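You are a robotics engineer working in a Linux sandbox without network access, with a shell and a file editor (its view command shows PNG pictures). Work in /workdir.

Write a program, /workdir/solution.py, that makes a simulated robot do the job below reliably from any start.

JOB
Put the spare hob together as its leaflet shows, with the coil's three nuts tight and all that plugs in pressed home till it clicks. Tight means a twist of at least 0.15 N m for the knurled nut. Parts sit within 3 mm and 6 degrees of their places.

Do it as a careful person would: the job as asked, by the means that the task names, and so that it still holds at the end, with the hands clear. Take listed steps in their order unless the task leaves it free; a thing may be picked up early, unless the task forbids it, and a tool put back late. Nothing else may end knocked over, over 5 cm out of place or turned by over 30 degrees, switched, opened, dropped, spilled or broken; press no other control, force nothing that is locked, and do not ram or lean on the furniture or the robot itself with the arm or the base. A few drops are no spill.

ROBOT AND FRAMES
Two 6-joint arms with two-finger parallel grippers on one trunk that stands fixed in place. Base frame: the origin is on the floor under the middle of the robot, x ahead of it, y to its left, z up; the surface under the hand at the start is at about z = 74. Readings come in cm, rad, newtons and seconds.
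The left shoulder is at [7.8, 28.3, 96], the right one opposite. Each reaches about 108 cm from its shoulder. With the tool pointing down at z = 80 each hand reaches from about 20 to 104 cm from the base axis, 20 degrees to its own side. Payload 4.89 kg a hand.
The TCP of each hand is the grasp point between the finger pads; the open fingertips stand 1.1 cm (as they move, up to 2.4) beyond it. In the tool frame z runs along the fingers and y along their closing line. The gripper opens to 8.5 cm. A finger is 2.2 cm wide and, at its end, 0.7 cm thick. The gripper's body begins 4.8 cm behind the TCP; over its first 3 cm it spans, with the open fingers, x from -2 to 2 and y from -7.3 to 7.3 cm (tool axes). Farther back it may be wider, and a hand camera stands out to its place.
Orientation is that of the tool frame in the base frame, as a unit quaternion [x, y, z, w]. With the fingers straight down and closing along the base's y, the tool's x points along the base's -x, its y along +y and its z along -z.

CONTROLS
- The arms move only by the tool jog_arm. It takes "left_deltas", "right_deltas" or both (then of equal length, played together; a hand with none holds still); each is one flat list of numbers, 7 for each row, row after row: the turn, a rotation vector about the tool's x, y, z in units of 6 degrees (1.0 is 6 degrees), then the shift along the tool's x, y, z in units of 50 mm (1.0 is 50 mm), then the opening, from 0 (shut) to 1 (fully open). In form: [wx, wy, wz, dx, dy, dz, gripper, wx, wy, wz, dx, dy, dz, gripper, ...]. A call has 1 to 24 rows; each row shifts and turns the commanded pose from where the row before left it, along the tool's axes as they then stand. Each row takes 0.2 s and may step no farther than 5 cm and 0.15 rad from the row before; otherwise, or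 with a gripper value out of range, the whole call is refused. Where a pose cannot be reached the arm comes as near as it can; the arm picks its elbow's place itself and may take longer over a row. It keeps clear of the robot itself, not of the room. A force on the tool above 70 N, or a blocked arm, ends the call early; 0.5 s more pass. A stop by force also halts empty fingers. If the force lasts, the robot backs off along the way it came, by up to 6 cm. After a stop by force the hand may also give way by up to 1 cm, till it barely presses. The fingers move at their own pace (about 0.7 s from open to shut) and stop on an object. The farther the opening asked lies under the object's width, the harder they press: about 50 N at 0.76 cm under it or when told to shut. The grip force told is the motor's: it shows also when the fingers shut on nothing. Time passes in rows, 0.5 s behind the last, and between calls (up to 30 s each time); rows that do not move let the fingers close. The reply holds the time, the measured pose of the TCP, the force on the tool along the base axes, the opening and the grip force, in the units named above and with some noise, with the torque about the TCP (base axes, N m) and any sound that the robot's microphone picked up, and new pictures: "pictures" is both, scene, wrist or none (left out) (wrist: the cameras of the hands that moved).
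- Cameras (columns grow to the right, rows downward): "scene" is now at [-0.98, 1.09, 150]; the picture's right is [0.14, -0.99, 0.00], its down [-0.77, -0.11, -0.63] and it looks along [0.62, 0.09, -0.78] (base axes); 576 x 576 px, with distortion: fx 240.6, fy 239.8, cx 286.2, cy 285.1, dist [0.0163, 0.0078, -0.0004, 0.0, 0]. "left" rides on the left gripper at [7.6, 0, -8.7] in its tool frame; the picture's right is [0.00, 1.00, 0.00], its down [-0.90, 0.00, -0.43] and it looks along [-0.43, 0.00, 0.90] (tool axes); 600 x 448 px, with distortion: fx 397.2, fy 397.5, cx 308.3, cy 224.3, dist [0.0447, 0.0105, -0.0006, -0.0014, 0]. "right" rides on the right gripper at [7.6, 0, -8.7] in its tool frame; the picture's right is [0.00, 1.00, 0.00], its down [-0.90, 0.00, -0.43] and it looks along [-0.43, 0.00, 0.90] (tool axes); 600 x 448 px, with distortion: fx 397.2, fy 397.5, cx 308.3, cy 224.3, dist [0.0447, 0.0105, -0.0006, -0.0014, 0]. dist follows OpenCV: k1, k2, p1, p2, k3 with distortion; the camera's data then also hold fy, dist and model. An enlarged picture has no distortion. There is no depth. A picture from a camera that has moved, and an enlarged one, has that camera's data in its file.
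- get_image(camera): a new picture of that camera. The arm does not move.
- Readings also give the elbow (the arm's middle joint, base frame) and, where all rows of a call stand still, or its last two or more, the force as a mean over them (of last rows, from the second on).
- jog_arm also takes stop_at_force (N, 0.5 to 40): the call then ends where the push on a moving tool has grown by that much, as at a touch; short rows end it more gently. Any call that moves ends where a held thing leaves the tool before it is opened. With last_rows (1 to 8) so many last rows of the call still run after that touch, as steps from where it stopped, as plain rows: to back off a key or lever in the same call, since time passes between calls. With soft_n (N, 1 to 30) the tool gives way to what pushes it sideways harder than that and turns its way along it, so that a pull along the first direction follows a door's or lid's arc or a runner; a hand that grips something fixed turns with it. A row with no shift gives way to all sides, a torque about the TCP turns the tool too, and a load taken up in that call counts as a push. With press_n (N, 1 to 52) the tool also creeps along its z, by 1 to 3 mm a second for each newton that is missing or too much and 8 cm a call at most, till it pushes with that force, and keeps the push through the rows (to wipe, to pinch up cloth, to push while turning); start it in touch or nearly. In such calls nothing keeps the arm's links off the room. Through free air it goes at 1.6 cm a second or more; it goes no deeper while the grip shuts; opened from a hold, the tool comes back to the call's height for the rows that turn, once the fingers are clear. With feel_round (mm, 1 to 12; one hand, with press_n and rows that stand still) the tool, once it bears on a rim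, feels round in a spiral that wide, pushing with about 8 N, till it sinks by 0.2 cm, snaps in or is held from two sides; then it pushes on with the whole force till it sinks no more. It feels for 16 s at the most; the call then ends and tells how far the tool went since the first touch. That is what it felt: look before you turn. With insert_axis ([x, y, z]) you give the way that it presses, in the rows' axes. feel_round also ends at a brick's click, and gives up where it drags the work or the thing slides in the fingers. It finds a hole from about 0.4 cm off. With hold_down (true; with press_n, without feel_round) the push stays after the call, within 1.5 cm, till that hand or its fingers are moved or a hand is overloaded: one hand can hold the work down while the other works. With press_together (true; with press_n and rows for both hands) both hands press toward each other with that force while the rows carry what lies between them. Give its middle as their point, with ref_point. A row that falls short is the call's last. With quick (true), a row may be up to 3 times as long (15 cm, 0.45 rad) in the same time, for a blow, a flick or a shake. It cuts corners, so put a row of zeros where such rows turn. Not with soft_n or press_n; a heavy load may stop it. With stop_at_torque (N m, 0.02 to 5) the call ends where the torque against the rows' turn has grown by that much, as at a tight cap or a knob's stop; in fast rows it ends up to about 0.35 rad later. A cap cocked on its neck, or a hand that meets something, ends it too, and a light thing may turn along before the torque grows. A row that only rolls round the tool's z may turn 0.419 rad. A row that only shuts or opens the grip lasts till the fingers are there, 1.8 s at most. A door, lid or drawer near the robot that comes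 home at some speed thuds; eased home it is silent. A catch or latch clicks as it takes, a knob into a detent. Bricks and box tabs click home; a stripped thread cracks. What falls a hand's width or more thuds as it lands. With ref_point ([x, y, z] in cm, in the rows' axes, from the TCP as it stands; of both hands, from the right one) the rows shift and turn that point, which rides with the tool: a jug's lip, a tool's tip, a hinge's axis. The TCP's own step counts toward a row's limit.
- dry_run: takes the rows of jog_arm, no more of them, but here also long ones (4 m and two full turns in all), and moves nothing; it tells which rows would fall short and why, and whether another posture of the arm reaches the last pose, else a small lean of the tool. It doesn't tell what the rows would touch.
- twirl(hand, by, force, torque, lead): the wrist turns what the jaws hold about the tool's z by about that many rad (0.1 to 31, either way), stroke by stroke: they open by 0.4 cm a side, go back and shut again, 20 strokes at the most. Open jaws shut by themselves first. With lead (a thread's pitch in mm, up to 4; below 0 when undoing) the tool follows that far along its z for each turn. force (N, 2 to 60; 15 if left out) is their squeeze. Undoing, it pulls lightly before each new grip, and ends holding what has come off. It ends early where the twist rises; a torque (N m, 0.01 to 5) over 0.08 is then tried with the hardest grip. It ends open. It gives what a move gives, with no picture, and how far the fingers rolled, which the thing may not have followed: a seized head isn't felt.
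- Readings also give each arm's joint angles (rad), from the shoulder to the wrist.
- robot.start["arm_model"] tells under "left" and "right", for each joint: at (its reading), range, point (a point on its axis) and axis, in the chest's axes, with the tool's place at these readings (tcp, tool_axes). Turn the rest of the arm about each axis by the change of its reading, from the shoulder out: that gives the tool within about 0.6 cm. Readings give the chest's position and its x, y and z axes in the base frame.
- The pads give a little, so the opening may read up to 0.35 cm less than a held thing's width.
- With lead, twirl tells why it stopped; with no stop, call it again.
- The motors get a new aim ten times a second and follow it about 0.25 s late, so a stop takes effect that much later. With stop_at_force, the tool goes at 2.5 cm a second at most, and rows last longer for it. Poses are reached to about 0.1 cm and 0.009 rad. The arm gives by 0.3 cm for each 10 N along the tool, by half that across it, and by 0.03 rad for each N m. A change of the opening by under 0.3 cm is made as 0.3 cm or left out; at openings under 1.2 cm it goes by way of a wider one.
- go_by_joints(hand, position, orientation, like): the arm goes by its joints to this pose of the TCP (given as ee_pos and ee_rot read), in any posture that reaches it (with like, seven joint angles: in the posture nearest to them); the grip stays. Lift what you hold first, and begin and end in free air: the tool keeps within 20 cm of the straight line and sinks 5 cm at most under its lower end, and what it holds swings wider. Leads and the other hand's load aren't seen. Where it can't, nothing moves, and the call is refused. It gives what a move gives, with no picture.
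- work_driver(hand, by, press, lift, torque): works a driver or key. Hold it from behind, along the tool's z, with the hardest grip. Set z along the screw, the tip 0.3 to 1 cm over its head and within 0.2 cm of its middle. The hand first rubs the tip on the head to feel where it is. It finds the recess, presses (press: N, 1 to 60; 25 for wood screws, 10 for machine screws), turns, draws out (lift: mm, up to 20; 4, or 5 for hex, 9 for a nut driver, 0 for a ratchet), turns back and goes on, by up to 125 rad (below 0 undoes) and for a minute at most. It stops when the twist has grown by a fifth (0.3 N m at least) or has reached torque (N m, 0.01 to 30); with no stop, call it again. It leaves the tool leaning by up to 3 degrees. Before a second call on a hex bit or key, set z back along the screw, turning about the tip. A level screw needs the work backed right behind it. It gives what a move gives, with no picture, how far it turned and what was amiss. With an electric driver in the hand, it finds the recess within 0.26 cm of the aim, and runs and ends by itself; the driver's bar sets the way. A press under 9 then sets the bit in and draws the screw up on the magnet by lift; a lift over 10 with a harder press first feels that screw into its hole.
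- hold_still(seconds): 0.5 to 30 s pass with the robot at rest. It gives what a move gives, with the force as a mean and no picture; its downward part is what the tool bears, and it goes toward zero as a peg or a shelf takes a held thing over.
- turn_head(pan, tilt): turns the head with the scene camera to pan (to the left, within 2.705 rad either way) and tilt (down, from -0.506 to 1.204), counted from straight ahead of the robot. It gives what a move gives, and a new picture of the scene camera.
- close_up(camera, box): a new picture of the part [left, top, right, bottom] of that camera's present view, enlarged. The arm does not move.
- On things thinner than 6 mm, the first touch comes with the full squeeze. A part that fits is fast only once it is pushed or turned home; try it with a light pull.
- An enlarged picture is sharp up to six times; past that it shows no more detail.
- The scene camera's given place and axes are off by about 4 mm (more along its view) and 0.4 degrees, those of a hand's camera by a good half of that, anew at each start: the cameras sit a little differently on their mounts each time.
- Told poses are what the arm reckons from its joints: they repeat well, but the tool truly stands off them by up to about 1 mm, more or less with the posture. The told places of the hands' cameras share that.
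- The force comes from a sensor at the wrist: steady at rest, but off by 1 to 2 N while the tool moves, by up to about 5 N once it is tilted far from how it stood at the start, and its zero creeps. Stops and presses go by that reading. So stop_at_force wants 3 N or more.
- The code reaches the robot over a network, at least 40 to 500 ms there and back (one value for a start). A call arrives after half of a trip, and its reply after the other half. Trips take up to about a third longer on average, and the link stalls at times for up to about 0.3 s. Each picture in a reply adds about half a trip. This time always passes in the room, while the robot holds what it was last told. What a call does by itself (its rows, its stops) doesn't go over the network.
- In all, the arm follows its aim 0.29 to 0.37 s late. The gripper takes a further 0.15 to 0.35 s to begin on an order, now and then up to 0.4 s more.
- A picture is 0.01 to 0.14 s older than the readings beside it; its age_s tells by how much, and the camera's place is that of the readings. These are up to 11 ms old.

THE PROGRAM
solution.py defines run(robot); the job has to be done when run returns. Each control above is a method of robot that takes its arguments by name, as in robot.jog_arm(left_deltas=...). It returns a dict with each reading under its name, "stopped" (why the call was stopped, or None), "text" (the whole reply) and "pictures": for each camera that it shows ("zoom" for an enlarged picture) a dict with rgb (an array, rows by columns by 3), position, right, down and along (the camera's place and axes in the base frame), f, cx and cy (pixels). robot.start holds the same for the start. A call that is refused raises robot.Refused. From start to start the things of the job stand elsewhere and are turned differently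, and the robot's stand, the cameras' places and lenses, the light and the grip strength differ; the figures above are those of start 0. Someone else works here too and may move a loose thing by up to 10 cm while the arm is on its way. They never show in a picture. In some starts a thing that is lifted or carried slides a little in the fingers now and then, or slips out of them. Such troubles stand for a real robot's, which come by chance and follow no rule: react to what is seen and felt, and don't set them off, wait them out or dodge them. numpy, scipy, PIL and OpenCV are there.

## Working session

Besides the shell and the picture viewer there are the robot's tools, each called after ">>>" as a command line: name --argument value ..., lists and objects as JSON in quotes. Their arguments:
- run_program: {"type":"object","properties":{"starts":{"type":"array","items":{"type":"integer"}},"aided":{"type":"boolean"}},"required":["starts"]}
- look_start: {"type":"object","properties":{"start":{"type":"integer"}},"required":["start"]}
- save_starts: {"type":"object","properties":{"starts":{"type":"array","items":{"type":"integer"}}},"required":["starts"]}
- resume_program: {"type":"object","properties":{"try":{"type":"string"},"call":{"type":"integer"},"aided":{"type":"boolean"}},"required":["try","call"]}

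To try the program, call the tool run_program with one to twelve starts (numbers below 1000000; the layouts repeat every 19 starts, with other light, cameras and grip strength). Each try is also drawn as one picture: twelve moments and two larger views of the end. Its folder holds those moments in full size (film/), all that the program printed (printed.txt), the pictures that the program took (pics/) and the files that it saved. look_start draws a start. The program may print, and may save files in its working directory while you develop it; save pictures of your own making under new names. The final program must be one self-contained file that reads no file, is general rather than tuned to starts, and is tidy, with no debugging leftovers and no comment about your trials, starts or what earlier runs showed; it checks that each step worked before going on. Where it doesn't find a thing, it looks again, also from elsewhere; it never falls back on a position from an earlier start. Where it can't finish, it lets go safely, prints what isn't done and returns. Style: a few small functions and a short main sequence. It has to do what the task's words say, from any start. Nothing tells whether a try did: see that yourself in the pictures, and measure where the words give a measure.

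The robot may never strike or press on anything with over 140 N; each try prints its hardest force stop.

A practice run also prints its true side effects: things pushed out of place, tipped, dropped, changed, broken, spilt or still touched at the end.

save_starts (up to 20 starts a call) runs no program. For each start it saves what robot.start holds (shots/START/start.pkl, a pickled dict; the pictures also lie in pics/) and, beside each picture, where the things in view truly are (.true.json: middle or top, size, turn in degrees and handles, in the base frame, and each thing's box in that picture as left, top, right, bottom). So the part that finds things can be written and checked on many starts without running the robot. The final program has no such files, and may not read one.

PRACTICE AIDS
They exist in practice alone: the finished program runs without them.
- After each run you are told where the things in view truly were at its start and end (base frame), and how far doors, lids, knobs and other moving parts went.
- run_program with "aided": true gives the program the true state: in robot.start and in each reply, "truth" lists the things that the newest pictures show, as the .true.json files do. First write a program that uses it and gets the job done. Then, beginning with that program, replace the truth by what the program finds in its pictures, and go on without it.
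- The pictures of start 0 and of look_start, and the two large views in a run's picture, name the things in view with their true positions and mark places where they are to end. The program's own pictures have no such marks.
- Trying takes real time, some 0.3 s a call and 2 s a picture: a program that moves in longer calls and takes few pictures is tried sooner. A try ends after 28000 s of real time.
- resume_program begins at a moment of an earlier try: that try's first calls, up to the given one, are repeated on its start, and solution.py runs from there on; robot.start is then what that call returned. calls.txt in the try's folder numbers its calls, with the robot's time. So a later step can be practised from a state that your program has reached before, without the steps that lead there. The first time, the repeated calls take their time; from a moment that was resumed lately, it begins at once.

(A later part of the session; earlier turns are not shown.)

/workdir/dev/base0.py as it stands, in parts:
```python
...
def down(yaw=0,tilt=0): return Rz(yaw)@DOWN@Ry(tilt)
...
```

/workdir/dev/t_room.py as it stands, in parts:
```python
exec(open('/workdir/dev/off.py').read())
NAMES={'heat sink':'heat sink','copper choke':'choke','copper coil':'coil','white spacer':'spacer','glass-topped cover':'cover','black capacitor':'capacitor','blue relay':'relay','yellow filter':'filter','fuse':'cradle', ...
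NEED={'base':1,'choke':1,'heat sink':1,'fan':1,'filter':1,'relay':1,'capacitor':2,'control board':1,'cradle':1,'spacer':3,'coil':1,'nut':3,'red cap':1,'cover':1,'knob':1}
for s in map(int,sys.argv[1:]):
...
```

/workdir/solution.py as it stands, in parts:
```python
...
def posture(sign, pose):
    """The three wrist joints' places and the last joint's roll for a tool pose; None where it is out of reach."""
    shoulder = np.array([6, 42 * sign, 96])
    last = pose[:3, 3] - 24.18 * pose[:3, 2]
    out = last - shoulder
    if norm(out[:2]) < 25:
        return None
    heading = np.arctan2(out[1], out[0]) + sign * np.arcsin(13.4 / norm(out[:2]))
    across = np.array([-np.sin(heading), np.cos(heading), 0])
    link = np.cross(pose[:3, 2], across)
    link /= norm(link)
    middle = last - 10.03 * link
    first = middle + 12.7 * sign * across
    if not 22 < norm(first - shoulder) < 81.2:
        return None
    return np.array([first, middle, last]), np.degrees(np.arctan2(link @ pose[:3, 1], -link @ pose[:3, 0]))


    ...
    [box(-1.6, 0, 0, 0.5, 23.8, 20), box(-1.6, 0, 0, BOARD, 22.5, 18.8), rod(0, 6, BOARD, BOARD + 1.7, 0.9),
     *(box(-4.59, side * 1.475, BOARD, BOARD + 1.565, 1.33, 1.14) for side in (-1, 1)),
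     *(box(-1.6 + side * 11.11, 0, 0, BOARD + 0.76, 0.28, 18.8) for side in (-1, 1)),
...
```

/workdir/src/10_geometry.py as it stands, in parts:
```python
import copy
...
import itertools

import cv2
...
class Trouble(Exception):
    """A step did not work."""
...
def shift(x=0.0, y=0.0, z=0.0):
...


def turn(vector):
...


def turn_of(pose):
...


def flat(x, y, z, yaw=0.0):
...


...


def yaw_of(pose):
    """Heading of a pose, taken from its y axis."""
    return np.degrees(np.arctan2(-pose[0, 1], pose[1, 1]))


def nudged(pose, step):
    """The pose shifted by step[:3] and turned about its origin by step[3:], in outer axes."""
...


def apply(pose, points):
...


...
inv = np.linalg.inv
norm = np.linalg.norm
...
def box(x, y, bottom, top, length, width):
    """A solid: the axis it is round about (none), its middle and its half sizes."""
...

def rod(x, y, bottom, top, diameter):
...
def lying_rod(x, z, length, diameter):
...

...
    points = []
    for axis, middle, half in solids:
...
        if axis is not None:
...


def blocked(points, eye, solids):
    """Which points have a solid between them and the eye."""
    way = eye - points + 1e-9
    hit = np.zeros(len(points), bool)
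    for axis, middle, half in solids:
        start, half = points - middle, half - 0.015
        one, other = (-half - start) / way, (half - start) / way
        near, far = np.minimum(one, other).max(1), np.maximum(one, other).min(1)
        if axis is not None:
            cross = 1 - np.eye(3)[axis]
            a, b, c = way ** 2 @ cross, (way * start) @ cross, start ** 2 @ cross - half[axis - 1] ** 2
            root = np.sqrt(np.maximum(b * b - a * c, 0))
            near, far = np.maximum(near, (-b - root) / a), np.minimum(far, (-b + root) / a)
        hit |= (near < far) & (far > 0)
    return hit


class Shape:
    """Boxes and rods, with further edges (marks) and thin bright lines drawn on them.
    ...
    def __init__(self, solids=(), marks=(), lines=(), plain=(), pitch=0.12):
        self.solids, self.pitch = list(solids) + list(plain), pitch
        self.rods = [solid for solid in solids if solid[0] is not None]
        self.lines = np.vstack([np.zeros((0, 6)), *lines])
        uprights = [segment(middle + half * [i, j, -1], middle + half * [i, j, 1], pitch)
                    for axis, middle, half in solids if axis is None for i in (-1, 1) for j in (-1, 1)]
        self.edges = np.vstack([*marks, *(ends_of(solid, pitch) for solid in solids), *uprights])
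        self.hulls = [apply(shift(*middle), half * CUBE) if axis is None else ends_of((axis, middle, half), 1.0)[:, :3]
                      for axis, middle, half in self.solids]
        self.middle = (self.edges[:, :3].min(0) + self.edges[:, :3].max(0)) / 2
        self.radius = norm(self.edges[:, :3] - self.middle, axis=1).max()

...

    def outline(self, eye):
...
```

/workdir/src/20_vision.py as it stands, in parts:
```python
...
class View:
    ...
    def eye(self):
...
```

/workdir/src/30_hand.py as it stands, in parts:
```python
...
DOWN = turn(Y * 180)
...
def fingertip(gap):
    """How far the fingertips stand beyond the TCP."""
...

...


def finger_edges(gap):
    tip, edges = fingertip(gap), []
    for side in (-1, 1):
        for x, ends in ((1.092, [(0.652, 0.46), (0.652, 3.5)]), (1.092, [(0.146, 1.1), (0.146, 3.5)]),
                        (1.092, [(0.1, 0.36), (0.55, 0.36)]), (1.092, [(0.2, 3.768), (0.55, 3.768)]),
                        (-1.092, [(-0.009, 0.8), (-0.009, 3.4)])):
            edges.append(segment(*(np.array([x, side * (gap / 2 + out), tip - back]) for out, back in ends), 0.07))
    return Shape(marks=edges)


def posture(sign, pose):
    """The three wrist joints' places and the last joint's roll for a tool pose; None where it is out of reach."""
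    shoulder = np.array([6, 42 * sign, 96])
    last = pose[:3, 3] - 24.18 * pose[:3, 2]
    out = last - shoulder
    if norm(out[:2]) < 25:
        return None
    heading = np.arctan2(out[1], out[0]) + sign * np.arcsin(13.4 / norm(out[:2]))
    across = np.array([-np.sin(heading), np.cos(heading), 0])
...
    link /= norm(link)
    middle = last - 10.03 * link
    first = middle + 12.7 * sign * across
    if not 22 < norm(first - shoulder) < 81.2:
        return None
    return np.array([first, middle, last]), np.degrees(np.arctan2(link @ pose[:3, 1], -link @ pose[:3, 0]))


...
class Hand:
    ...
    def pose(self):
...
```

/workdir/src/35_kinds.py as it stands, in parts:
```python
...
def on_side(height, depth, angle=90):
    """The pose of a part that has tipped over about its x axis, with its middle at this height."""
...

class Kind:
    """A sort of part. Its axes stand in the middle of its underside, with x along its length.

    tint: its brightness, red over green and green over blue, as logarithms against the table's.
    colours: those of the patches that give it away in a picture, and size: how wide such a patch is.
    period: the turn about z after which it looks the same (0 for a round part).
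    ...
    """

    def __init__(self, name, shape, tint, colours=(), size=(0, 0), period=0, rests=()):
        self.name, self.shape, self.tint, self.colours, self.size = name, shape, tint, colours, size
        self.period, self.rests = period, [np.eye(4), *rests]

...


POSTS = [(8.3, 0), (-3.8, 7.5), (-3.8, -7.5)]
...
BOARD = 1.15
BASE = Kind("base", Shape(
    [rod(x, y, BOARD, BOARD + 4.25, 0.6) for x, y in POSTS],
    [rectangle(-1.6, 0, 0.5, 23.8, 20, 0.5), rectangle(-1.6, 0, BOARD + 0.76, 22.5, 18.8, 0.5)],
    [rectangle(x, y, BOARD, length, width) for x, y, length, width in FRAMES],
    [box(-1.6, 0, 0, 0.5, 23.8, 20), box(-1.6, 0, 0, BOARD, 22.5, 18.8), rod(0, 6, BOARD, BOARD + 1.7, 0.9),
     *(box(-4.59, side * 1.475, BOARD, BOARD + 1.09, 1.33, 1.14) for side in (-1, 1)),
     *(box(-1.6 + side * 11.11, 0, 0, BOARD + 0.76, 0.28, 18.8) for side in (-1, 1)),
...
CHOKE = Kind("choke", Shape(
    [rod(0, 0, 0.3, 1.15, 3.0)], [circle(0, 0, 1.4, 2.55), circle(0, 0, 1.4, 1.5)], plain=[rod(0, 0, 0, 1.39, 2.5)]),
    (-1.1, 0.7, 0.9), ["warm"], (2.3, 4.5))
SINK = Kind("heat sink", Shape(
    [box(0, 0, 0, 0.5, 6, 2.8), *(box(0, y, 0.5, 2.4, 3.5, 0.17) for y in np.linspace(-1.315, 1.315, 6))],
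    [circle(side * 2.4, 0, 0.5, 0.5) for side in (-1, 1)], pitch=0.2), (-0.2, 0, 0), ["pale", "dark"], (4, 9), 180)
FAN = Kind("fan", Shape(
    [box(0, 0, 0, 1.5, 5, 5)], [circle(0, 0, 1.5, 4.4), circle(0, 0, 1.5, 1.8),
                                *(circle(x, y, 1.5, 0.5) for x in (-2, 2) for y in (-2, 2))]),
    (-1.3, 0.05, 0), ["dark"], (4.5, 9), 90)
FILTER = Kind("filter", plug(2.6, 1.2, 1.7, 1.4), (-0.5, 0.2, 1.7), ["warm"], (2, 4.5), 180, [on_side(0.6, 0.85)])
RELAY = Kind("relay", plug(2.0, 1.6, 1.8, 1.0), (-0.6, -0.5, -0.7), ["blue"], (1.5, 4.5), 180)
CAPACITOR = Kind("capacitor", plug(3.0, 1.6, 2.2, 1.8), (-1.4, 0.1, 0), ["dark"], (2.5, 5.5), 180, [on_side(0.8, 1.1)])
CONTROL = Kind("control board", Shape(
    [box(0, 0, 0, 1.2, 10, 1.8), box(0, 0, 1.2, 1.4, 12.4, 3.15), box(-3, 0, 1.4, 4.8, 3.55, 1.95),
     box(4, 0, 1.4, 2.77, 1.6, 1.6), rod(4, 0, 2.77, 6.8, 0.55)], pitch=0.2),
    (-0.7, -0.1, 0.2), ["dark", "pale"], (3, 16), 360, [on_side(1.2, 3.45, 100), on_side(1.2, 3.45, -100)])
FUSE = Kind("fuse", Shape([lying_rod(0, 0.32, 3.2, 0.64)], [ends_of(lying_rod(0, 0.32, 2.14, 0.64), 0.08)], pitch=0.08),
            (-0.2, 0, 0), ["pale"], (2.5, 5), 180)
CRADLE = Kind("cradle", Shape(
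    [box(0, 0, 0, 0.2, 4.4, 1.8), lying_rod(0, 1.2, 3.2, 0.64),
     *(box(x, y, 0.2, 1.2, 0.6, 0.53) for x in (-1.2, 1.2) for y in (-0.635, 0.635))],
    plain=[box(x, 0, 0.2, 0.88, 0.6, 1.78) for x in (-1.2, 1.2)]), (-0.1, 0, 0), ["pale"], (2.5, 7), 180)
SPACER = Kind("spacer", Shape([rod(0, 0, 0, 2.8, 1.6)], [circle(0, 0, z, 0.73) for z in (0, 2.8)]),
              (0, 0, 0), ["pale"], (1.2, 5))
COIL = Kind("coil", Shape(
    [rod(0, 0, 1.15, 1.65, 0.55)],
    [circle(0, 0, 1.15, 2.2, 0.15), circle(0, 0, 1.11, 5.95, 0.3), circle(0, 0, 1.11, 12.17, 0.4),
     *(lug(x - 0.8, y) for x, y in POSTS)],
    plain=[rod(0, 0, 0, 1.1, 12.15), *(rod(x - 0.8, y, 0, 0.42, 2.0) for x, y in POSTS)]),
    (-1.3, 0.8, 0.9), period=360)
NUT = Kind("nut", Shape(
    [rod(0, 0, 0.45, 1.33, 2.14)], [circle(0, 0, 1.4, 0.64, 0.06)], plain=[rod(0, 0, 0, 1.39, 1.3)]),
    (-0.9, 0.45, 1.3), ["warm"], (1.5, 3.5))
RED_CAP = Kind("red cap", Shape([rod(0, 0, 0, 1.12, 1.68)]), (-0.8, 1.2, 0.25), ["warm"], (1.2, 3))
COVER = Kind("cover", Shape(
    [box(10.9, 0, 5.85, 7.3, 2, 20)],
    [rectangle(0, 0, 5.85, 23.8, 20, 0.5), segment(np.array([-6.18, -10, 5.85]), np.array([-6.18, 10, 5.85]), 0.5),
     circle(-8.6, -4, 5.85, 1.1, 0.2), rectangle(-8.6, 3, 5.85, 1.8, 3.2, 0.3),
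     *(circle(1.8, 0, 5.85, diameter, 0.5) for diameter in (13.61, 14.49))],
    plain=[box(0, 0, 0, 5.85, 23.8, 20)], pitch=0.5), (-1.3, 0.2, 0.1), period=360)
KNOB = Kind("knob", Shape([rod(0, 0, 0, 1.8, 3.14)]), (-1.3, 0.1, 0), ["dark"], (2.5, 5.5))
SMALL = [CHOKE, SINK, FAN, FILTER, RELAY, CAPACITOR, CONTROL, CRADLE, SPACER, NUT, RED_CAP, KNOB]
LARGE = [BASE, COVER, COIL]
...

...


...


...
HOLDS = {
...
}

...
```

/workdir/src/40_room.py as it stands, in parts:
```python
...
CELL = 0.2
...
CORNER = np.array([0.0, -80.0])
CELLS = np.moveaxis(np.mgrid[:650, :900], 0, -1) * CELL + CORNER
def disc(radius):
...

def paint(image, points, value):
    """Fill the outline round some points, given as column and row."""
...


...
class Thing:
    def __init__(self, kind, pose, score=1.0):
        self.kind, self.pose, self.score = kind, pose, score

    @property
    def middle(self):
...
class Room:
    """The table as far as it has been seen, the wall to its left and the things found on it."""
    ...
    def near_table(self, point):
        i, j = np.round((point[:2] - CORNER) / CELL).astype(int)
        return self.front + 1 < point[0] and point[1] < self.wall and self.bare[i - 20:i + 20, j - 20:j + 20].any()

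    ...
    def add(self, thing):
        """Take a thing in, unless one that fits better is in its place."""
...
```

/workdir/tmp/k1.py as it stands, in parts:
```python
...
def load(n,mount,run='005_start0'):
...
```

View /workdir/tmp/a.png

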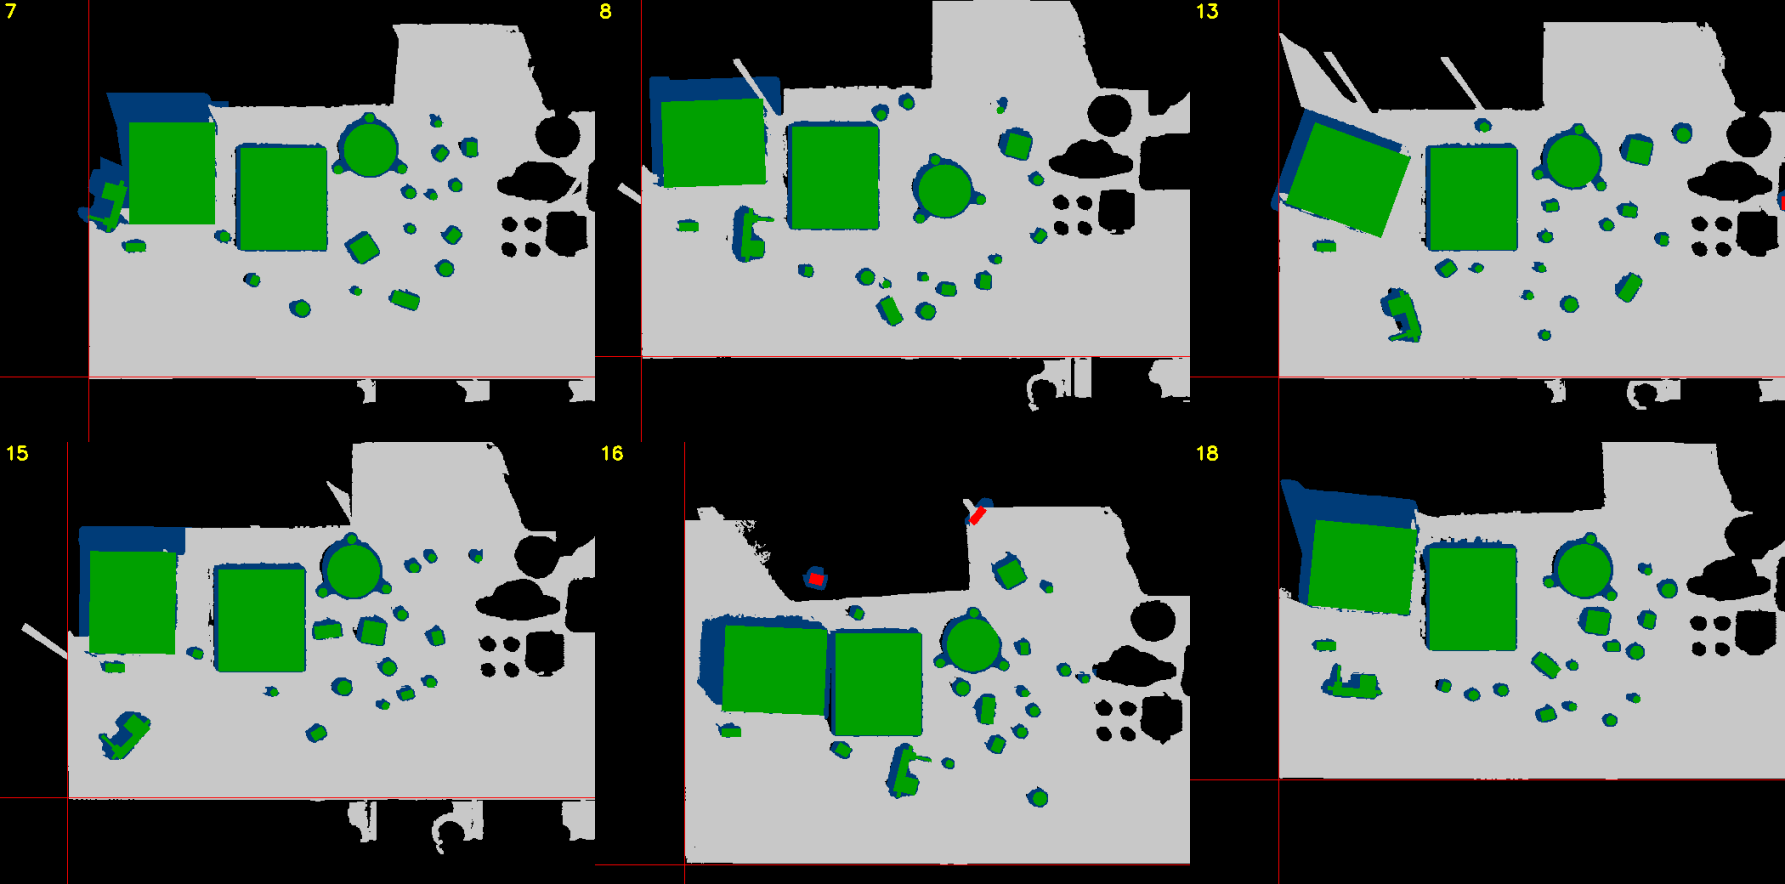

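```bash
cd /workdir && python3 - <<'EOF'
p='src/10_geometry.py'; s=open(p).read()
s=s.replace("import copy\n","import copy\nimport functools\nimport itertools\n")
s=s.replace('''def blocked(points''','''def skin(solids, pitch):
    """Points all over the surfaces of some solids."""
    points = []
    for axis, middle, half in solids:
        grid = np.stack(np.meshgrid(*(np.linspace(-1, 1, int(2 * size / pitch) + 2) for size in half)), -1)
        grid = grid[abs(grid).max(3) == 1]
        if axis is not None:
            across = grid * (1 - np.eye(3)[axis])
            grid += across * (abs(across).max(1) / (norm(across, axis=1) + 1e-9) - 1)[:, None]
        points.append(middle + grid * half)
    return np.vstack(points)


def blocked(points''')
s=s.replace('''        self.radius = norm(self.edges[:, :3] - self.middle, axis=1).max()
''','''        self.radius = norm(self.edges[:, :3] - self.middle, axis=1).max()

    @functools.cached_property
    def skin(self):
        return skin(self.solids, 0.6 + self.radius / 40)
''')
s=s.replace('''def yaw_of(pose):''','''def tilt_of(pose):
    """How far a pose's z axis is from the vertical, up or down."""
    return np.degrees(np.arccos(min(abs(pose[2, 2]), 1)))


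def yaw_of(pose):''')
open(p,'w').write(s)

p='src/30_hand.py'; s=open(p).read()
s=s.replace('''def finger_edges(gap):''','''@functools.lru_cache(None)
def hand_points(width, play, margin):
    """Points round a hand whose fingers move between a width and so much play a side, with a margin."""
    tip, out, wide = fingertip(width), play + margin, 2 * margin + 0.8
    pads = [box(0, side * (width + out + thick) / 2, tip - far, tip - near, length + 2 * margin, out + thick)
            for side in (-1, 1) for thick, far, near, length in ((0.7, 3.8, 0, 2.2), (1.35, 4.3, 0.6, 1.4))]
    spans = np.linspace(width + 2 * out + 6, max(13.2, width + 6) + wide, 5)
    levels = np.linspace(tip - 4.2, -7, 5)
    body = [*(box(0, 0, level - 1.3, level, 2.7 + wide, span) for level, span in zip(levels, spans)),
            box(0, 0, -9, -4.5, 4 + wide, 8), rod(0, 0, -20, -8, 7.5 + wide),
            box(8.2, 0, -11.9, -7.8, 3.4 + wide, 2.8 + wide), box(-4.2, 0, -12.5, -7.7, 2.4 + wide, 4 + wide)]
    return np.vstack([skin(pads, 0.45), skin(body, 1.3)])


def finger_edges(gap):''')
s=s.replace("    link = np.cross(pose[:3, 2], across)\n","    link = np.array([-pose[2, 2] * across[1], pose[2, 2] * across[0], pose[0, 2] * across[1] - pose[1, 2] * across[0]])\n")
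open(p,'w').write(s)

p='src/35_kinds.py'; s=open(p).read()
s=s.replace("*(box(-4.59, side * 1.475, BOARD, BOARD + 1.565, 1.33, 1.14)","*(box(-4.59, side * 1.475, BOARD, BOARD + 1.09, 1.33, 1.14)")
s+='''

def holds(points, width, yaws, pitches=(0,), leans=(0,)):
    """Ways to hold a part: the pose of the fingertips in its axes, and the width between them."""
    return [(flat(*point, yaw) @ DOWN @ turn(Y * pitch) @ turn(X * lean), width)
            for point in points for yaw in yaws for pitch in pitches for lean in leans]


def plug_holds(length, width, height):
    return (holds([(0, 0, height - 1.2)], width, ACROSS) + holds([(0, 0, height - 1.2)], length, ALONG)
            + holds([(0, 0, height / 2)], length, ALONG, SLANTS))


ROUND, ACROSS, ALONG = range(0, 360, 30), (0, 180), (90, 270)
SLANTS = (-90, -60, -50, -45, -40, 40, 45, 50, 60, 90)
HOLDS = {
    BASE: holds([(-12.71, y, BOARD + 0.2) for y in (0, -3, 3)], 0.28, ALONG),
    CHOKE: holds([(0, 0, 0.3)], 3.0, ROUND),
    SINK: holds([(0, 0, 1.0)], 2.8, ACROSS),
    FAN: holds([(0, 0, 0.45), (0, 0, 0.85)], 5.0, ACROSS + ALONG),
    FILTER: plug_holds(2.6, 1.2, 1.7),
    RELAY: plug_holds(2.0, 1.6, 1.8),
    CAPACITOR: plug_holds(3.0, 1.6, 2.2),
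    CONTROL: holds([(-3, 0, 2.8)], 1.95, ACROSS) + holds([(-3, 0, 3.0)], 3.55, ALONG, (0, *SLANTS, -100, -80, 80, 100)),
    FUSE: [(flat(0, 0, -0.08, yaw) @ DOWN @ shift(0.3 * side) @ turn(Y * -30 * side) @ shift(-1.1 * side), 0.64)
           for yaw in ACROSS for side in (-1, 1)],
    SPACER: holds([(0, 0, 1.3)], 1.6, ROUND),
    COIL: holds([(0, 0, 0.6)], 2.2, ROUND),
    NUT: holds([(0, 0, 0.85)], 2.14, ROUND),
    RED_CAP: holds([(0, 0, 0.3)], 1.68, ROUND),
    COVER: holds([(10.9, 0, 6.1)], 2.0, ALONG, (0, -15, 15), (0, -5, 5, -10, 10, -16, 16, -22, 22)),
    KNOB: holds([(0, 0, 0.4)], 3.14, ROUND),
}

# The leaflet: each part's x, y, height and turn on the circuit board, in the order of the steps.
STEPS = [(CHOKE, 0, 6, 0, 0), (SINK, 7.19, -5.6, 0, 90), (FAN, 5.8, 6.2, 0, 0),
         (FILTER, 0, 0, 0, 90), (RELAY, 4, 0, 0, 90), (CAPACITOR, -0.6, -6, 0, 90), (CAPACITOR, 2.9, -6, 0, 90),
         (CONTROL, -10.19, 0, 0, -90), (FUSE, -4.59, 0, 1.09, 90),
         *((SPACER, x, y, 0, 0) for x, y in POSTS), (COIL, 0.8, 0, 2.8, 0), *((NUT, x, y, 3.22, 0) for x, y in POSTS),
         (RED_CAP, 0.8, 0, 3.95, 0), (COVER, -1.6, 0, -0.65, 0), (KNOB, -10.19, -4, 5.3, 0)]
'''
open(p,'w').write(s)
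EOF
python3 - <<'EOF'
exec(open('/workdir/dev/off.py').read())
for f,w in HOLDS[FUSE]:
    print(apply(f,[[1.1,0,0],[-1.1,0,0],[0,0,-3]]).round(2).tolist())
print(len(hand_points(2.,.5,.3)), len(COVER.shape.skin), len(BASE.shape.skin))
EOF
```

```text
[[-1.61, 0.0, 1.02], [0.3, 0.0, -0.08], [0.85, 0.0, 3.07]]
[[-0.3, 0.0, -0.08], [1.61, 0.0, 1.02], [-0.85, 0.0, 3.07]]
[[1.61, -0.0, 1.02], [-0.3, 0.0, -0.08], [-0.85, 0.0, 3.07]]
[[0.3, -0.0, -0.08], [-1.61, 0.0, 1.02], [0.85, -0.0, 3.07]]
2326 1828 2914
```

```bash
cd /workdir && python3 - <<'EOF'
p='src/35_kinds.py'; s=open(p).read()
a=s.index('CRADLE = Kind'); b=s.index('SPACER = Kind')
s=s[:a]+'''CRADLE = Kind("fuse in its cradle", Shape(
    [box(0, 0, -0.88, -0.68, 4.4, 1.8), lying_rod(0, 0.32, 3.2, 0.64),
     *(box(x, y, -0.68, 0.32, 0.6, 0.53) for x in (-1.2, 1.2) for y in (-0.635, 0.635))],
    plain=[box(x, 0, -0.68, 0, 0.6, 1.78) for x in (-1.2, 1.2)]), (-0.1, 0, 0), ["pale"], (2.5, 7), 180, [shift(z=0.88)])
'''+s[b:]
s=s.replace("period=0, rests=()):","period=0, rests=(UPRIGHT,)):").replace("period, [np.eye(4), *rests]","period, rests")
s=s.replace("[on_side(","[UPRIGHT, on_side(")
s=s.replace("class Kind:","UPRIGHT = np.eye(4)\n\n\nclass Kind:")
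s=s.replace("\n# The leaflet:","HOLDS[CRADLE] = HOLDS[FUSE]\n\n# The leaflet:").replace("(FUSE, -4.59","(CRADLE, -4.59")
open(p,'w').write(s)
p='src/40_room.py'; s=open(p).read()
s=s.replace('''        self.kind, self.pose, self.score = kind, pose, score
''','''        self.kind, self.pose, self.score = kind, pose, score
        self.seat = None
''')
s=s.replace('''def paint(image''','''def cells_of(points):
    i, j = np.round((points[..., :2] - CORNER) / CELL).astype(int).T
    return np.clip(i, 0, len(CELLS) - 1), np.clip(j, 0, len(CELLS[0]) - 1)


def distances(mask):
    """For each cell of a mask, how far (cm) it is from the nearest cell outside it."""
    return CELL * cv2.distanceTransform(np.uint8(mask), cv2.DIST_L2, 5)


def paint(image''')
s=s.replace("i, j = np.round((point[:2] - CORNER) / CELL).astype(int)\n        return self.front","i, j = cells_of(point)\n        return self.front")
s+='''
    def heights(self, without=()):
        """How high things stand on each cell. Whatever is not known is taken to be the higher the wider it is."""
        free = cv2.morphologyEx(np.uint8(self.bare | self.known), cv2.MORPH_CLOSE, disc(4))
        free = cv2.morphologyEx(free, cv2.MORPH_OPEN, disc(7)) | (CELLS[..., 0] < self.front + 2)
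        clutter = (1 - free) * np.minimum(1.5 + 2 * distances(1 - free), 30) + 200 * (CELLS[..., 1] > self.wall)
        tops = np.zeros_like(clutter, np.float32)
        hulls = [hull for thing in self.things if thing not in without for hull in thing.hulls()]
        for hull in sorted(hulls, key=lambda points: points[:, 2].max()):
            paint(tops, (hull[:, 1::-1] - CORNER[::-1]) / CELL, hull[:, 2].max() - self.level)
        return self.level + np.maximum(tops, clutter)
'''
open(p,'w').write(s)
EOF
cat > src/50_plan.py <<'EOF'


# ---------------------------------------------------------------- planning

BALL = np.array([way for way in itertools.product((-1, 0, 1), repeat=3) if any(way)], float)
BALL *= 7.5 / norm(BALL, axis=1)[:, None]
LEEWAYS = [(0.6, 0.5), (0.35, 0.15)]


def above(heights, points):
    return (points[:, 2] > heights[cells_of(points)]).all()


def clear(heights, hand, tool, points):
    """Whether the arm reaches a tool pose with its wrist and these points (in the tool's axes) in free air."""
    arm = posture(hand.sign, tool)
    return bool(arm and above(heights, (arm[0][:, None] + BALL).reshape(-1, 3)) and above(heights, apply(tool, points)))


def dragged_through(start, end):
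    """Poses of a thing that slides over the table."""
    step = np.r_[end[:3, 3] - start[:3, 3], turn_of(end @ inv(start))]
    count = int(max(norm(step[:3]) / 0.6, norm(step[3:]) / 2.5)) + 1
    return [nudged(start, step * share) for share in np.arange(1, count + 1) / count]


Move = collections.namedtuple("Move", "hand thing grip width play target dragged final")


class Planner:
    """Finds how to bring one thing to a goal: in one move, or by way of free spots on the table."""

    def __init__(self, room, hands, thing, without=()):
        self.room, self.hands, self.thing = room, hands, thing
        self.heights = room.heights([thing, *without])
        self.taken = (self.heights > room.level + 0.1) | (CELLS[..., 0] < room.front + 4)
        self.space = distances(~self.taken)
        self.tried = {}

    def fits(self, hand, tool, width, leeway):
        key = (hand.sign, tool.tobytes(), width, leeway)
        if key not in self.tried:
            arm = tilt_of(tool) < 62 and tool[2, 2] < 0 and posture(hand.sign, shift(z=5) @ tool)
            self.tried[key] = bool(arm and abs(arm[1]) < 168
                                   and clear(self.heights, hand, tool, hand_points(width, *leeway)))
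        return self.tried[key]

    def grips(self, start, end):
        """Tool poses in the thing's axes, with the fingertips off the table in both poses; the plainest first."""
        found = []
        for tips, width in HOLDS[self.thing.kind]:
            for pose in (start, end):
                lowest = apply(pose @ tips, [[1.1, 0, 0], [-1.1, 0, 0]])[:, 2].min()
                tips = inv(pose) @ shift(z=max(0, self.room.level + 0.17 - lowest)) @ pose @ tips
            tilts = [tilt_of(pose @ tips) for pose in (start, end)]
            if max(tilts) < 62:
                cost = round(max(tilts)) + abs(yaw_of(start @ tips)) / 100
                found.append((cost, tips @ shift(z=-fingertip(width)), width))
        return [entry[1:] for entry in sorted(found, key=lambda entry: entry[0])]

    def moves(self, start, targets, seating):
        """Single moves from a pose to any of some targets, which all rest in the same way."""
        grips = self.grips(start, targets[0])
        for leeway, hand, (grip, width) in itertools.product(LEEWAYS, self.hands, grips):
            dragged = self.thing.kind is BASE or abs((start @ grip)[2, 1]) > 0.2
            leaning = self.thing.kind not in (CRADLE, FUSE, COVER) and tilt_of(grip) > 1
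            if seating and (dragged or leaning) or not self.fits(hand, start @ grip, width, leeway):
                continue
            for target in sorted(targets, key=lambda pose: abs(yaw_of(pose @ grip))) if seating else targets:
                if self.fits(hand, target @ grip, width, leeway) and (not dragged or all(
                        self.has_room(pose, 0) and self.fits(hand, pose @ grip, width, leeway)
                        for pose in dragged_through(start, target))):
                    yield Move(hand, self.thing, grip, width, leeway[0], target, dragged, seating)

    def has_room(self, pose, margin):
        return (self.space[cells_of(apply(pose, self.thing.kind.shape.skin))] > margin).all()

    def spots(self, rest, avoid=None):
        """Poses on free parts of the table: near where it is for a large thing, before the robot for a small one."""
        shape, large = self.thing.kind.shape, self.thing.kind.shape.radius > 12
        points, space = CELLS[::15, ::15].reshape(-1, 2), self.space[::15, ::15].ravel()
        near = self.thing.middle[:2] if large else [max(self.room.front + 14, 50), 8]
        cost = norm(points - near, axis=1) - (0.5 if large else 3) * np.minimum(space, shape.radius + 9)
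        if avoid is not None:
            space = np.minimum(space, norm(points - avoid.middle[:2], axis=1) - avoid.kind.shape.radius - 12)
        centred, chosen, poses = shift(*-apply(rest, shape.middle)[:2], self.room.level) @ rest, [], []
        for index in np.argsort(cost):
            point = points[index]
            if space[index] > 0.7 * shape.radius and (large or all(norm(point - other) > 10 for other in chosen)):
                turned = [flat(*point, 0, yaw) @ centred for yaw in range(0, 360, 15 if large else 45)]
                turned = [pose for pose in turned if self.has_room(pose, 1.2)]
                poses += sorted(turned, key=lambda pose: norm(turn_of(pose @ inv(self.thing.pose))))
                chosen += [point] * bool(turned)
                if len(chosen) == (25 if large else 3):
                    break
        return poses

    def route(self, goals, seating):
        """The first of the fewest moves that bring the thing to one of the goals, or None."""
        kind, start = self.thing.kind, self.thing.pose
        lying = turn(Z * -yaw_of(start)) @ shift(*-start[:2, 3], -self.room.level) @ start
        rests = [] if kind in (BASE, CRADLE) else [UPRIGHT, lying] if start[2, 2] < 0.9 else [UPRIGHT]
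        stages = [spots for spots in map(self.spots, rests) if spots]

        def first_move(pose, depth):
            if depth == 0:
                return next(self.moves(pose, goals, seating), None)
            seen = set()
            for move in itertools.chain(*(self.moves(pose, spots, False) for spots in stages[:depth])):
                if id(move.target) not in seen:
                    seen.add(id(move.target))
                    if first_move(move.target, depth - 1):
                        return move
            return None

        return next(filter(None, (first_move(start, depth) for depth in range(3) if goals)), None)


def plan(room, hands, thing, goals, seating):
    """The next move toward a goal. It may be one that takes a neighbour out of the way."""
    points = np.vstack(thing.hulls())[:, :2]
    loose = sorted((other for other in room.things if other.seat is None and other is not thing
                    and other.kind not in (BASE, CRADLE)),
                   key=lambda other: cKDTree(apply(other.pose, other.kind.shape.skin)[:, :2]).query(points)[0].min())
    for count in range(min(len(loose), 4) + 1):
        move = Planner(room, hands, thing, loose[:count]).route(goals, seating)
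        if move and count:
            planner = Planner(room, hands, loose[count - 1])
            move = planner.route(planner.spots(UPRIGHT, thing), False)
        if move:
            return move
    raise Trouble(f"the hands cannot get the {thing.kind.name} to its place")


def seats(base, step):
    """The poses in which a step's part may go onto the base."""
    kind, x, y, height, yaw = step
    return [base @ flat(x, y, BOARD + height, yaw + more) for more in range(0, 360, kind.period or 30)]


def base_in_reach(base):
    """Where the base has to stand for the left hand to come straight down on its far post."""
    way = apply(base, [*POSTS[0], 0])[:2] - [6, 42]
    return shift(*-way / norm(way) * (norm(way) - 90.4)) @ base if norm(way) > 91 else None
EOF
sed -i 's/^import copy$/import collections\nimport copy/' src/10_geometry.py
cat > dev/t_plan.py <<'EOF'
exec(open('/workdir/dev/off.py').read())
KN={k.name:k for k in SMALL+LARGE}
def loadroom(s):
    th,bare,known,wall,front=pickle.load(open(f'/workdir/tmp/room{s}.pkl','rb'))
    room=Room(); room.bare,room.known,room.wall,room.front=bare,known,wall,front
    room.things=[Thing(CRADLE,p@shift(z=.88),sc) if n=='cradle' else Thing(KN[n],p,sc) for n,p,sc in th]
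    return room
class H:
    def __init__(s,side,sign): s.side,s.sign=side,sign
if __name__=='__main__':
  for s in map(int,sys.argv[1:]):
    room=loadroom(s); hands=[H('left',1),H('right',-1)]; t0=time.time(); out=[]
    base=next(t for t in room.things if t.kind is BASE)
    def bring(thing,goals,seating):
        for _ in range(7):
            t1=time.time()
            try: m=plan(room,hands,thing,goals,seating)
            except Trouble as e: out.append(f'FAIL {thing.kind.name} {time.time()-t1:.0f}s'); break
            if not m.final or m.play<.5 or m.hand.sign<0:
                out.append(f"{m.hand.side[0].upper()}{'=' if m.final else '>'}{m.thing.kind.name[:4]}{'' if m.play>.5 else '!'}{'D' if m.dragged else ''}"+('' if m.final else f"({m.target[0,3]:.0f},{m.target[1,3]:.0f})")+(f"{tilt_of(m.thing.pose@m.grip):.0f}/{tilt_of(m.target@m.grip):.0f}" if tilt_of(m.thing.pose@m.grip)>1 else '')+(f'[{time.time()-t1:.0f}s]' if time.time()-t1>3 else ''))
            m.thing.pose=m.target
            if m.thing is thing and any(m.target is g for g in goals): return
        thing.pose=goals[0]
    g=base_in_reach(base.pose)
    if g is not None: bring(base,[g],False)
    for step in STEPS:
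        thing=max((t for t in room.things if t.kind is step[0] and t.seat is None),key=lambda t:t.score)
        if step[0] is CRADLE: left=Thing(CRADLE,thing.pose); left.seat=1
        bring(thing,seats(base.pose,step),True); thing.seat=1
        if step[0] is CRADLE: thing.kind=FUSE; room.things.append(left)
    print(s,f'{time.time()-t0:.0f}s',' '.join(out),flush=True)
EOF
sed -i "s/'fuse':'cradle'/'fuse':'fuse in its cradle'/; s/'cradle':1/'fuse in its cradle':1/" dev/t_room.py
(OMP_NUM_THREADS=1 timeout 500 python3 dev/t_plan.py 7 8 9 10 11 12 > tmp/o1.txt 2>&1 & OMP_NUM_THREADS=1 timeout 500 python3 dev/t_plan.py 13 14 15 16 17 18 > tmp/o2.txt 2>&1; wait); cat tmp/o1.txt tmp/o2.txt
```

```text
7 1s R>filt!(48,19)45/45 R>capa!(51,22)45/45 R>capa!(51,22)45/45 FAIL control board 0s R>spac(51,-5) R=spac R>coil(53,-8) R>nut(54,-2) R>nut(54,-2)
8 1s L=chok! R>fan(51,10) L>filt!(52,11) L>filt!(51,10)45/45 L>capa!(54,22)45/45 L>capa!(54,22)45/45 L>cont(57,25)50/50 FAIL spacer 0s FAIL nut 0s FAIL nut 0s R>nut(63,1) FAIL cover 0s
9 1s L=chok! FAIL fan 0s L>filt!(54,4)45/45 FAIL relay 0s R>capa!(54,4)45/45 R>capa!(54,4)45/45 L>cont(54,4)50/50 L>cove(87,40)18/18 L>cove(57,-38)5/5 R=spac FAIL coil 0s R>nut(54,4) R=nut
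10 1s FAIL choke 0s R>fan(51,10) R>filt!(51,10)45/45 L>capa!(51,10)45/45 L>capa!(51,10)45/45 L>cont(49,11) L>cont(51,13)50/50 L>cove(51,25) FAIL spacer 0s R>coil(47,1) FAIL nut 0s R>red (51,4)
11 1s L>filt!(45,7)45/45 L>capa!(45,7)45/45 L>capa!(45,7)45/45 L>cont(43,5) L>cont(45,7)50/50 R=spac R=coil
12 1s L>filt!(42,-11)45/45 L>capa!(54,-8)45/45 L>capa!(54,-8)45/45 L>cont(39,28) L>cont(42,28)50/50 L>cove(81,43)15/15 R=nut
13 1s L=chok! R>fan(51,10) L>filt(50,10) L>filt!(51,10)45/45 R>rela(51,10) L>capa!(51,10)45/45 L>capa!(51,10)45/45 L>cont(51,7) L>cont(51,10)50/50 R>coil(50,10) FAIL nut 0s FAIL cover 0s R=knob
14 1s R>chok(48,13) L=chok! L>filt!(48,13)45/45 R>capa!(48,13)45/45 L>capa!(48,-8)30/60 L>cont(48,19)50/50 L>cove(48,28) FAIL nut 0s R=knob
15 1s L=chok! L>filt!(54,16)45/45 R>capa!(54,16)45/45 L>capa!(54,7)45/45 L>cont(52,5) L>cont(54,7)50/50 L>cove(57,31)15/15 R>spac(54,7) FAIL coil 0s FAIL nut 0s R=nut FAIL red cap 0s
16 1s L=chok! R>fan(39,22) L=fan! R>filt!(39,19)45/45 L>capa!(45,19)45/45 L>capa!(45,19)45/45 L>cont(42,10)50/50 L=fuse!30/30 R=spac R=spac R=nut
17 1s FAIL fan 0s L>filt!(48,10)45/45 L>capa!(48,10)45/45 L>capa!(48,10)45/45 L>cont(48,10)50/50
18 2s L>baseD(84,15) R>chok(57,7) L=chok! R>fan(57,7) R>filt(56,7) L>filt!(57,7)45/45 L>capa!(57,7)45/45 R>capa!(57,7)40/50 L>cont(57,7)50/50 R=spac FAIL coil 0s FAIL cover 1s R=knob
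```

```bash
cd /workdir && python3 - <<'EOF'
p='dev/t_plan.py'; s=open(p).read()
s=s.replace("if __name__=='__main__':",'''def why(room,hands,thing,poses):
    P=Planner(room,hands,thing); res=collections.Counter(); best=None
    for pose in poses:
      for grip,width in P.grips(pose,pose):
        tool=pose@grip; h=hands[0]; arm=posture(h.sign,shift(z=5)@tool)
        if not arm: res['reach']+=1; continue
        if abs(arm[1])>168: res['roll']+=1; continue
        b=(posture(h.sign,tool)[0][:,None]+BALL).reshape(-1,3); d=b[:,2]-P.heights[cells_of(b)]
        if d.min()<0: res['ball']+=1; continue
        loc=hand_points(width,*LEEWAYS[1]); pts=apply(tool,loc); d=pts[:,2]-P.heights[cells_of(pts)]
        if d.min()>0: res['ok']+=1; continue
        res['hand']+=1
        if best is None or (d<0).sum()<best[0]: k=d.argmin(); best=((d<0).sum(),d.min().round(2),loc[k].round(1).tolist(),pts[k].round(1).tolist())
    return dict(res),best
if __name__=='__main__':''')
s=s.replace("out.append(f'FAIL {thing.kind.name} {time.time()-t1:.0f}s'); break","out.append(f'\\n  FAIL {thing.kind.name} {thing.middle.round(0)} pick {why(room,hands,thing,[thing.pose])} seat {why(room,hands,thing,goals)}\\n'); break")
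open(p,'w').write(s)
EOF
python3 dev/t_plan.py 7 8 9 10 13 14 15 17 18 | grep FAIL | sed 's/np.float[0-9]*//g; s/np.int64//g'
```

```text
  FAIL control board [76. 55. 75.] pick ({'ball': 14, 'reach': 14}, None) seat ({'ok': 10, 'roll': 8, 'reach': 2}, None)
  FAIL spacer [ 98. -15.  75.] pick ({'reach': 12}, None) seat ({'ok': 60, 'hand': 72, 'roll': 12}, ((3), (-0.9), [-1.2, -2.0, 2.4], [82.2, 15.9, 76.4]))
  FAIL nut [97. 13. 75.] pick ({'reach': 12}, None) seat ({'ok': 132, 'roll': 12}, None)
  FAIL nut [100.   6.  75.] pick ({'reach': 12}, None) seat ({'ok': 132, 'roll': 12}, None)
  FAIL cover [90. 52. 81.] pick ({'ball': 36, 'reach': 18}, None) seat ({'ok': 28, 'reach': 22, 'hand': 4}, ((1), (-0.0), [0.4, 2.2, 2.4], [90.9, 23.1, 79.7]))
  FAIL fan [ 97. -28.  75.] pick ({'reach': 8}, None) seat ({'hand': 12, 'ok': 12, 'roll': 8}, ((9), (-0.31), [-1.2, -3.7, 2.1], [93.0, 20.8, 75.6]))
  FAIL relay [100.   5.  75.] pick ({'reach': 20}, None) seat ({'ok': 10, 'roll': 10, 'reach': 16, 'hand': 2, 'ball': 2}, ((13), (-0.53), [10.4, -2.0, -7.8], [73.0, 11.4, 74.6]))
  FAIL coil [94. -9. 75.] pick ({'reach': 12}, None) seat ({'ok': 11, 'roll': 1}, None)
  FAIL choke [95.  7. 75.] pick ({'reach': 12}, None) seat ({'ok': 132, 'roll': 12}, None)
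  FAIL spacer [101. -30.  75.] pick ({'reach': 12}, None) seat ({'ok': 96, 'hand': 48}, ((3), (-0.3), [-0.8, 2.3, 1.8], [77.1, 6.1, 77.0]))
  FAIL nut [ 99. -19.  75.] pick ({'reach': 12}, None) seat ({'ok': 144}, None)
  FAIL nut [94. 11. 75.] pick ({'reach': 12}, None) seat ({'ok': 132, 'roll': 12}, None)
  FAIL cover [81. 43. 81.] pick ({'ball': 52, 'reach': 2}, None) seat ({'ok': 32, 'reach': 18, 'hand': 4}, ((1), (-0.0), [0.4, 2.2, 2.4], [85.9, 13.1, 79.7]))
  FAIL nut [ 98. -13.  75.] pick ({'reach': 12}, None) seat ({'ok': 144}, None)
  FAIL coil [94. -3. 75.] pick ({'reach': 12}, None) seat ({'ok': 11, 'roll': 1}, None)
  FAIL nut [ 94. -18.  75.] pick ({'reach': 12}, None) seat ({'ok': 132, 'roll': 12}, None)
  FAIL red cap [ 97. -22.  75.] pick ({'reach': 12}, None) seat ({'ok': 132, 'roll': 12}, None)
  FAIL fan [98. -7. 75.] pick ({'reach': 8}, None) seat ({'hand': 12, 'ok': 12, 'roll': 8}, ((7), (-0.31), [-1.2, 2.9, 2.1], [80.7, 37.3, 75.6]))
  FAIL coil [ 95. -13.  75.] pick ({'reach': 12}, None) seat ({'ok': 11, 'roll': 1}, None)
  FAIL cover [94. 39. 81.] pick ({'ball': 28, 'reach': 24, 'ok': 2}, None) seat ({'reach': 30, 'ok': 20, 'hand': 4}, ((1), (-0.0), [0.4, -2.2, 2.4], [91.2, 14.9, 79.7]))
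```

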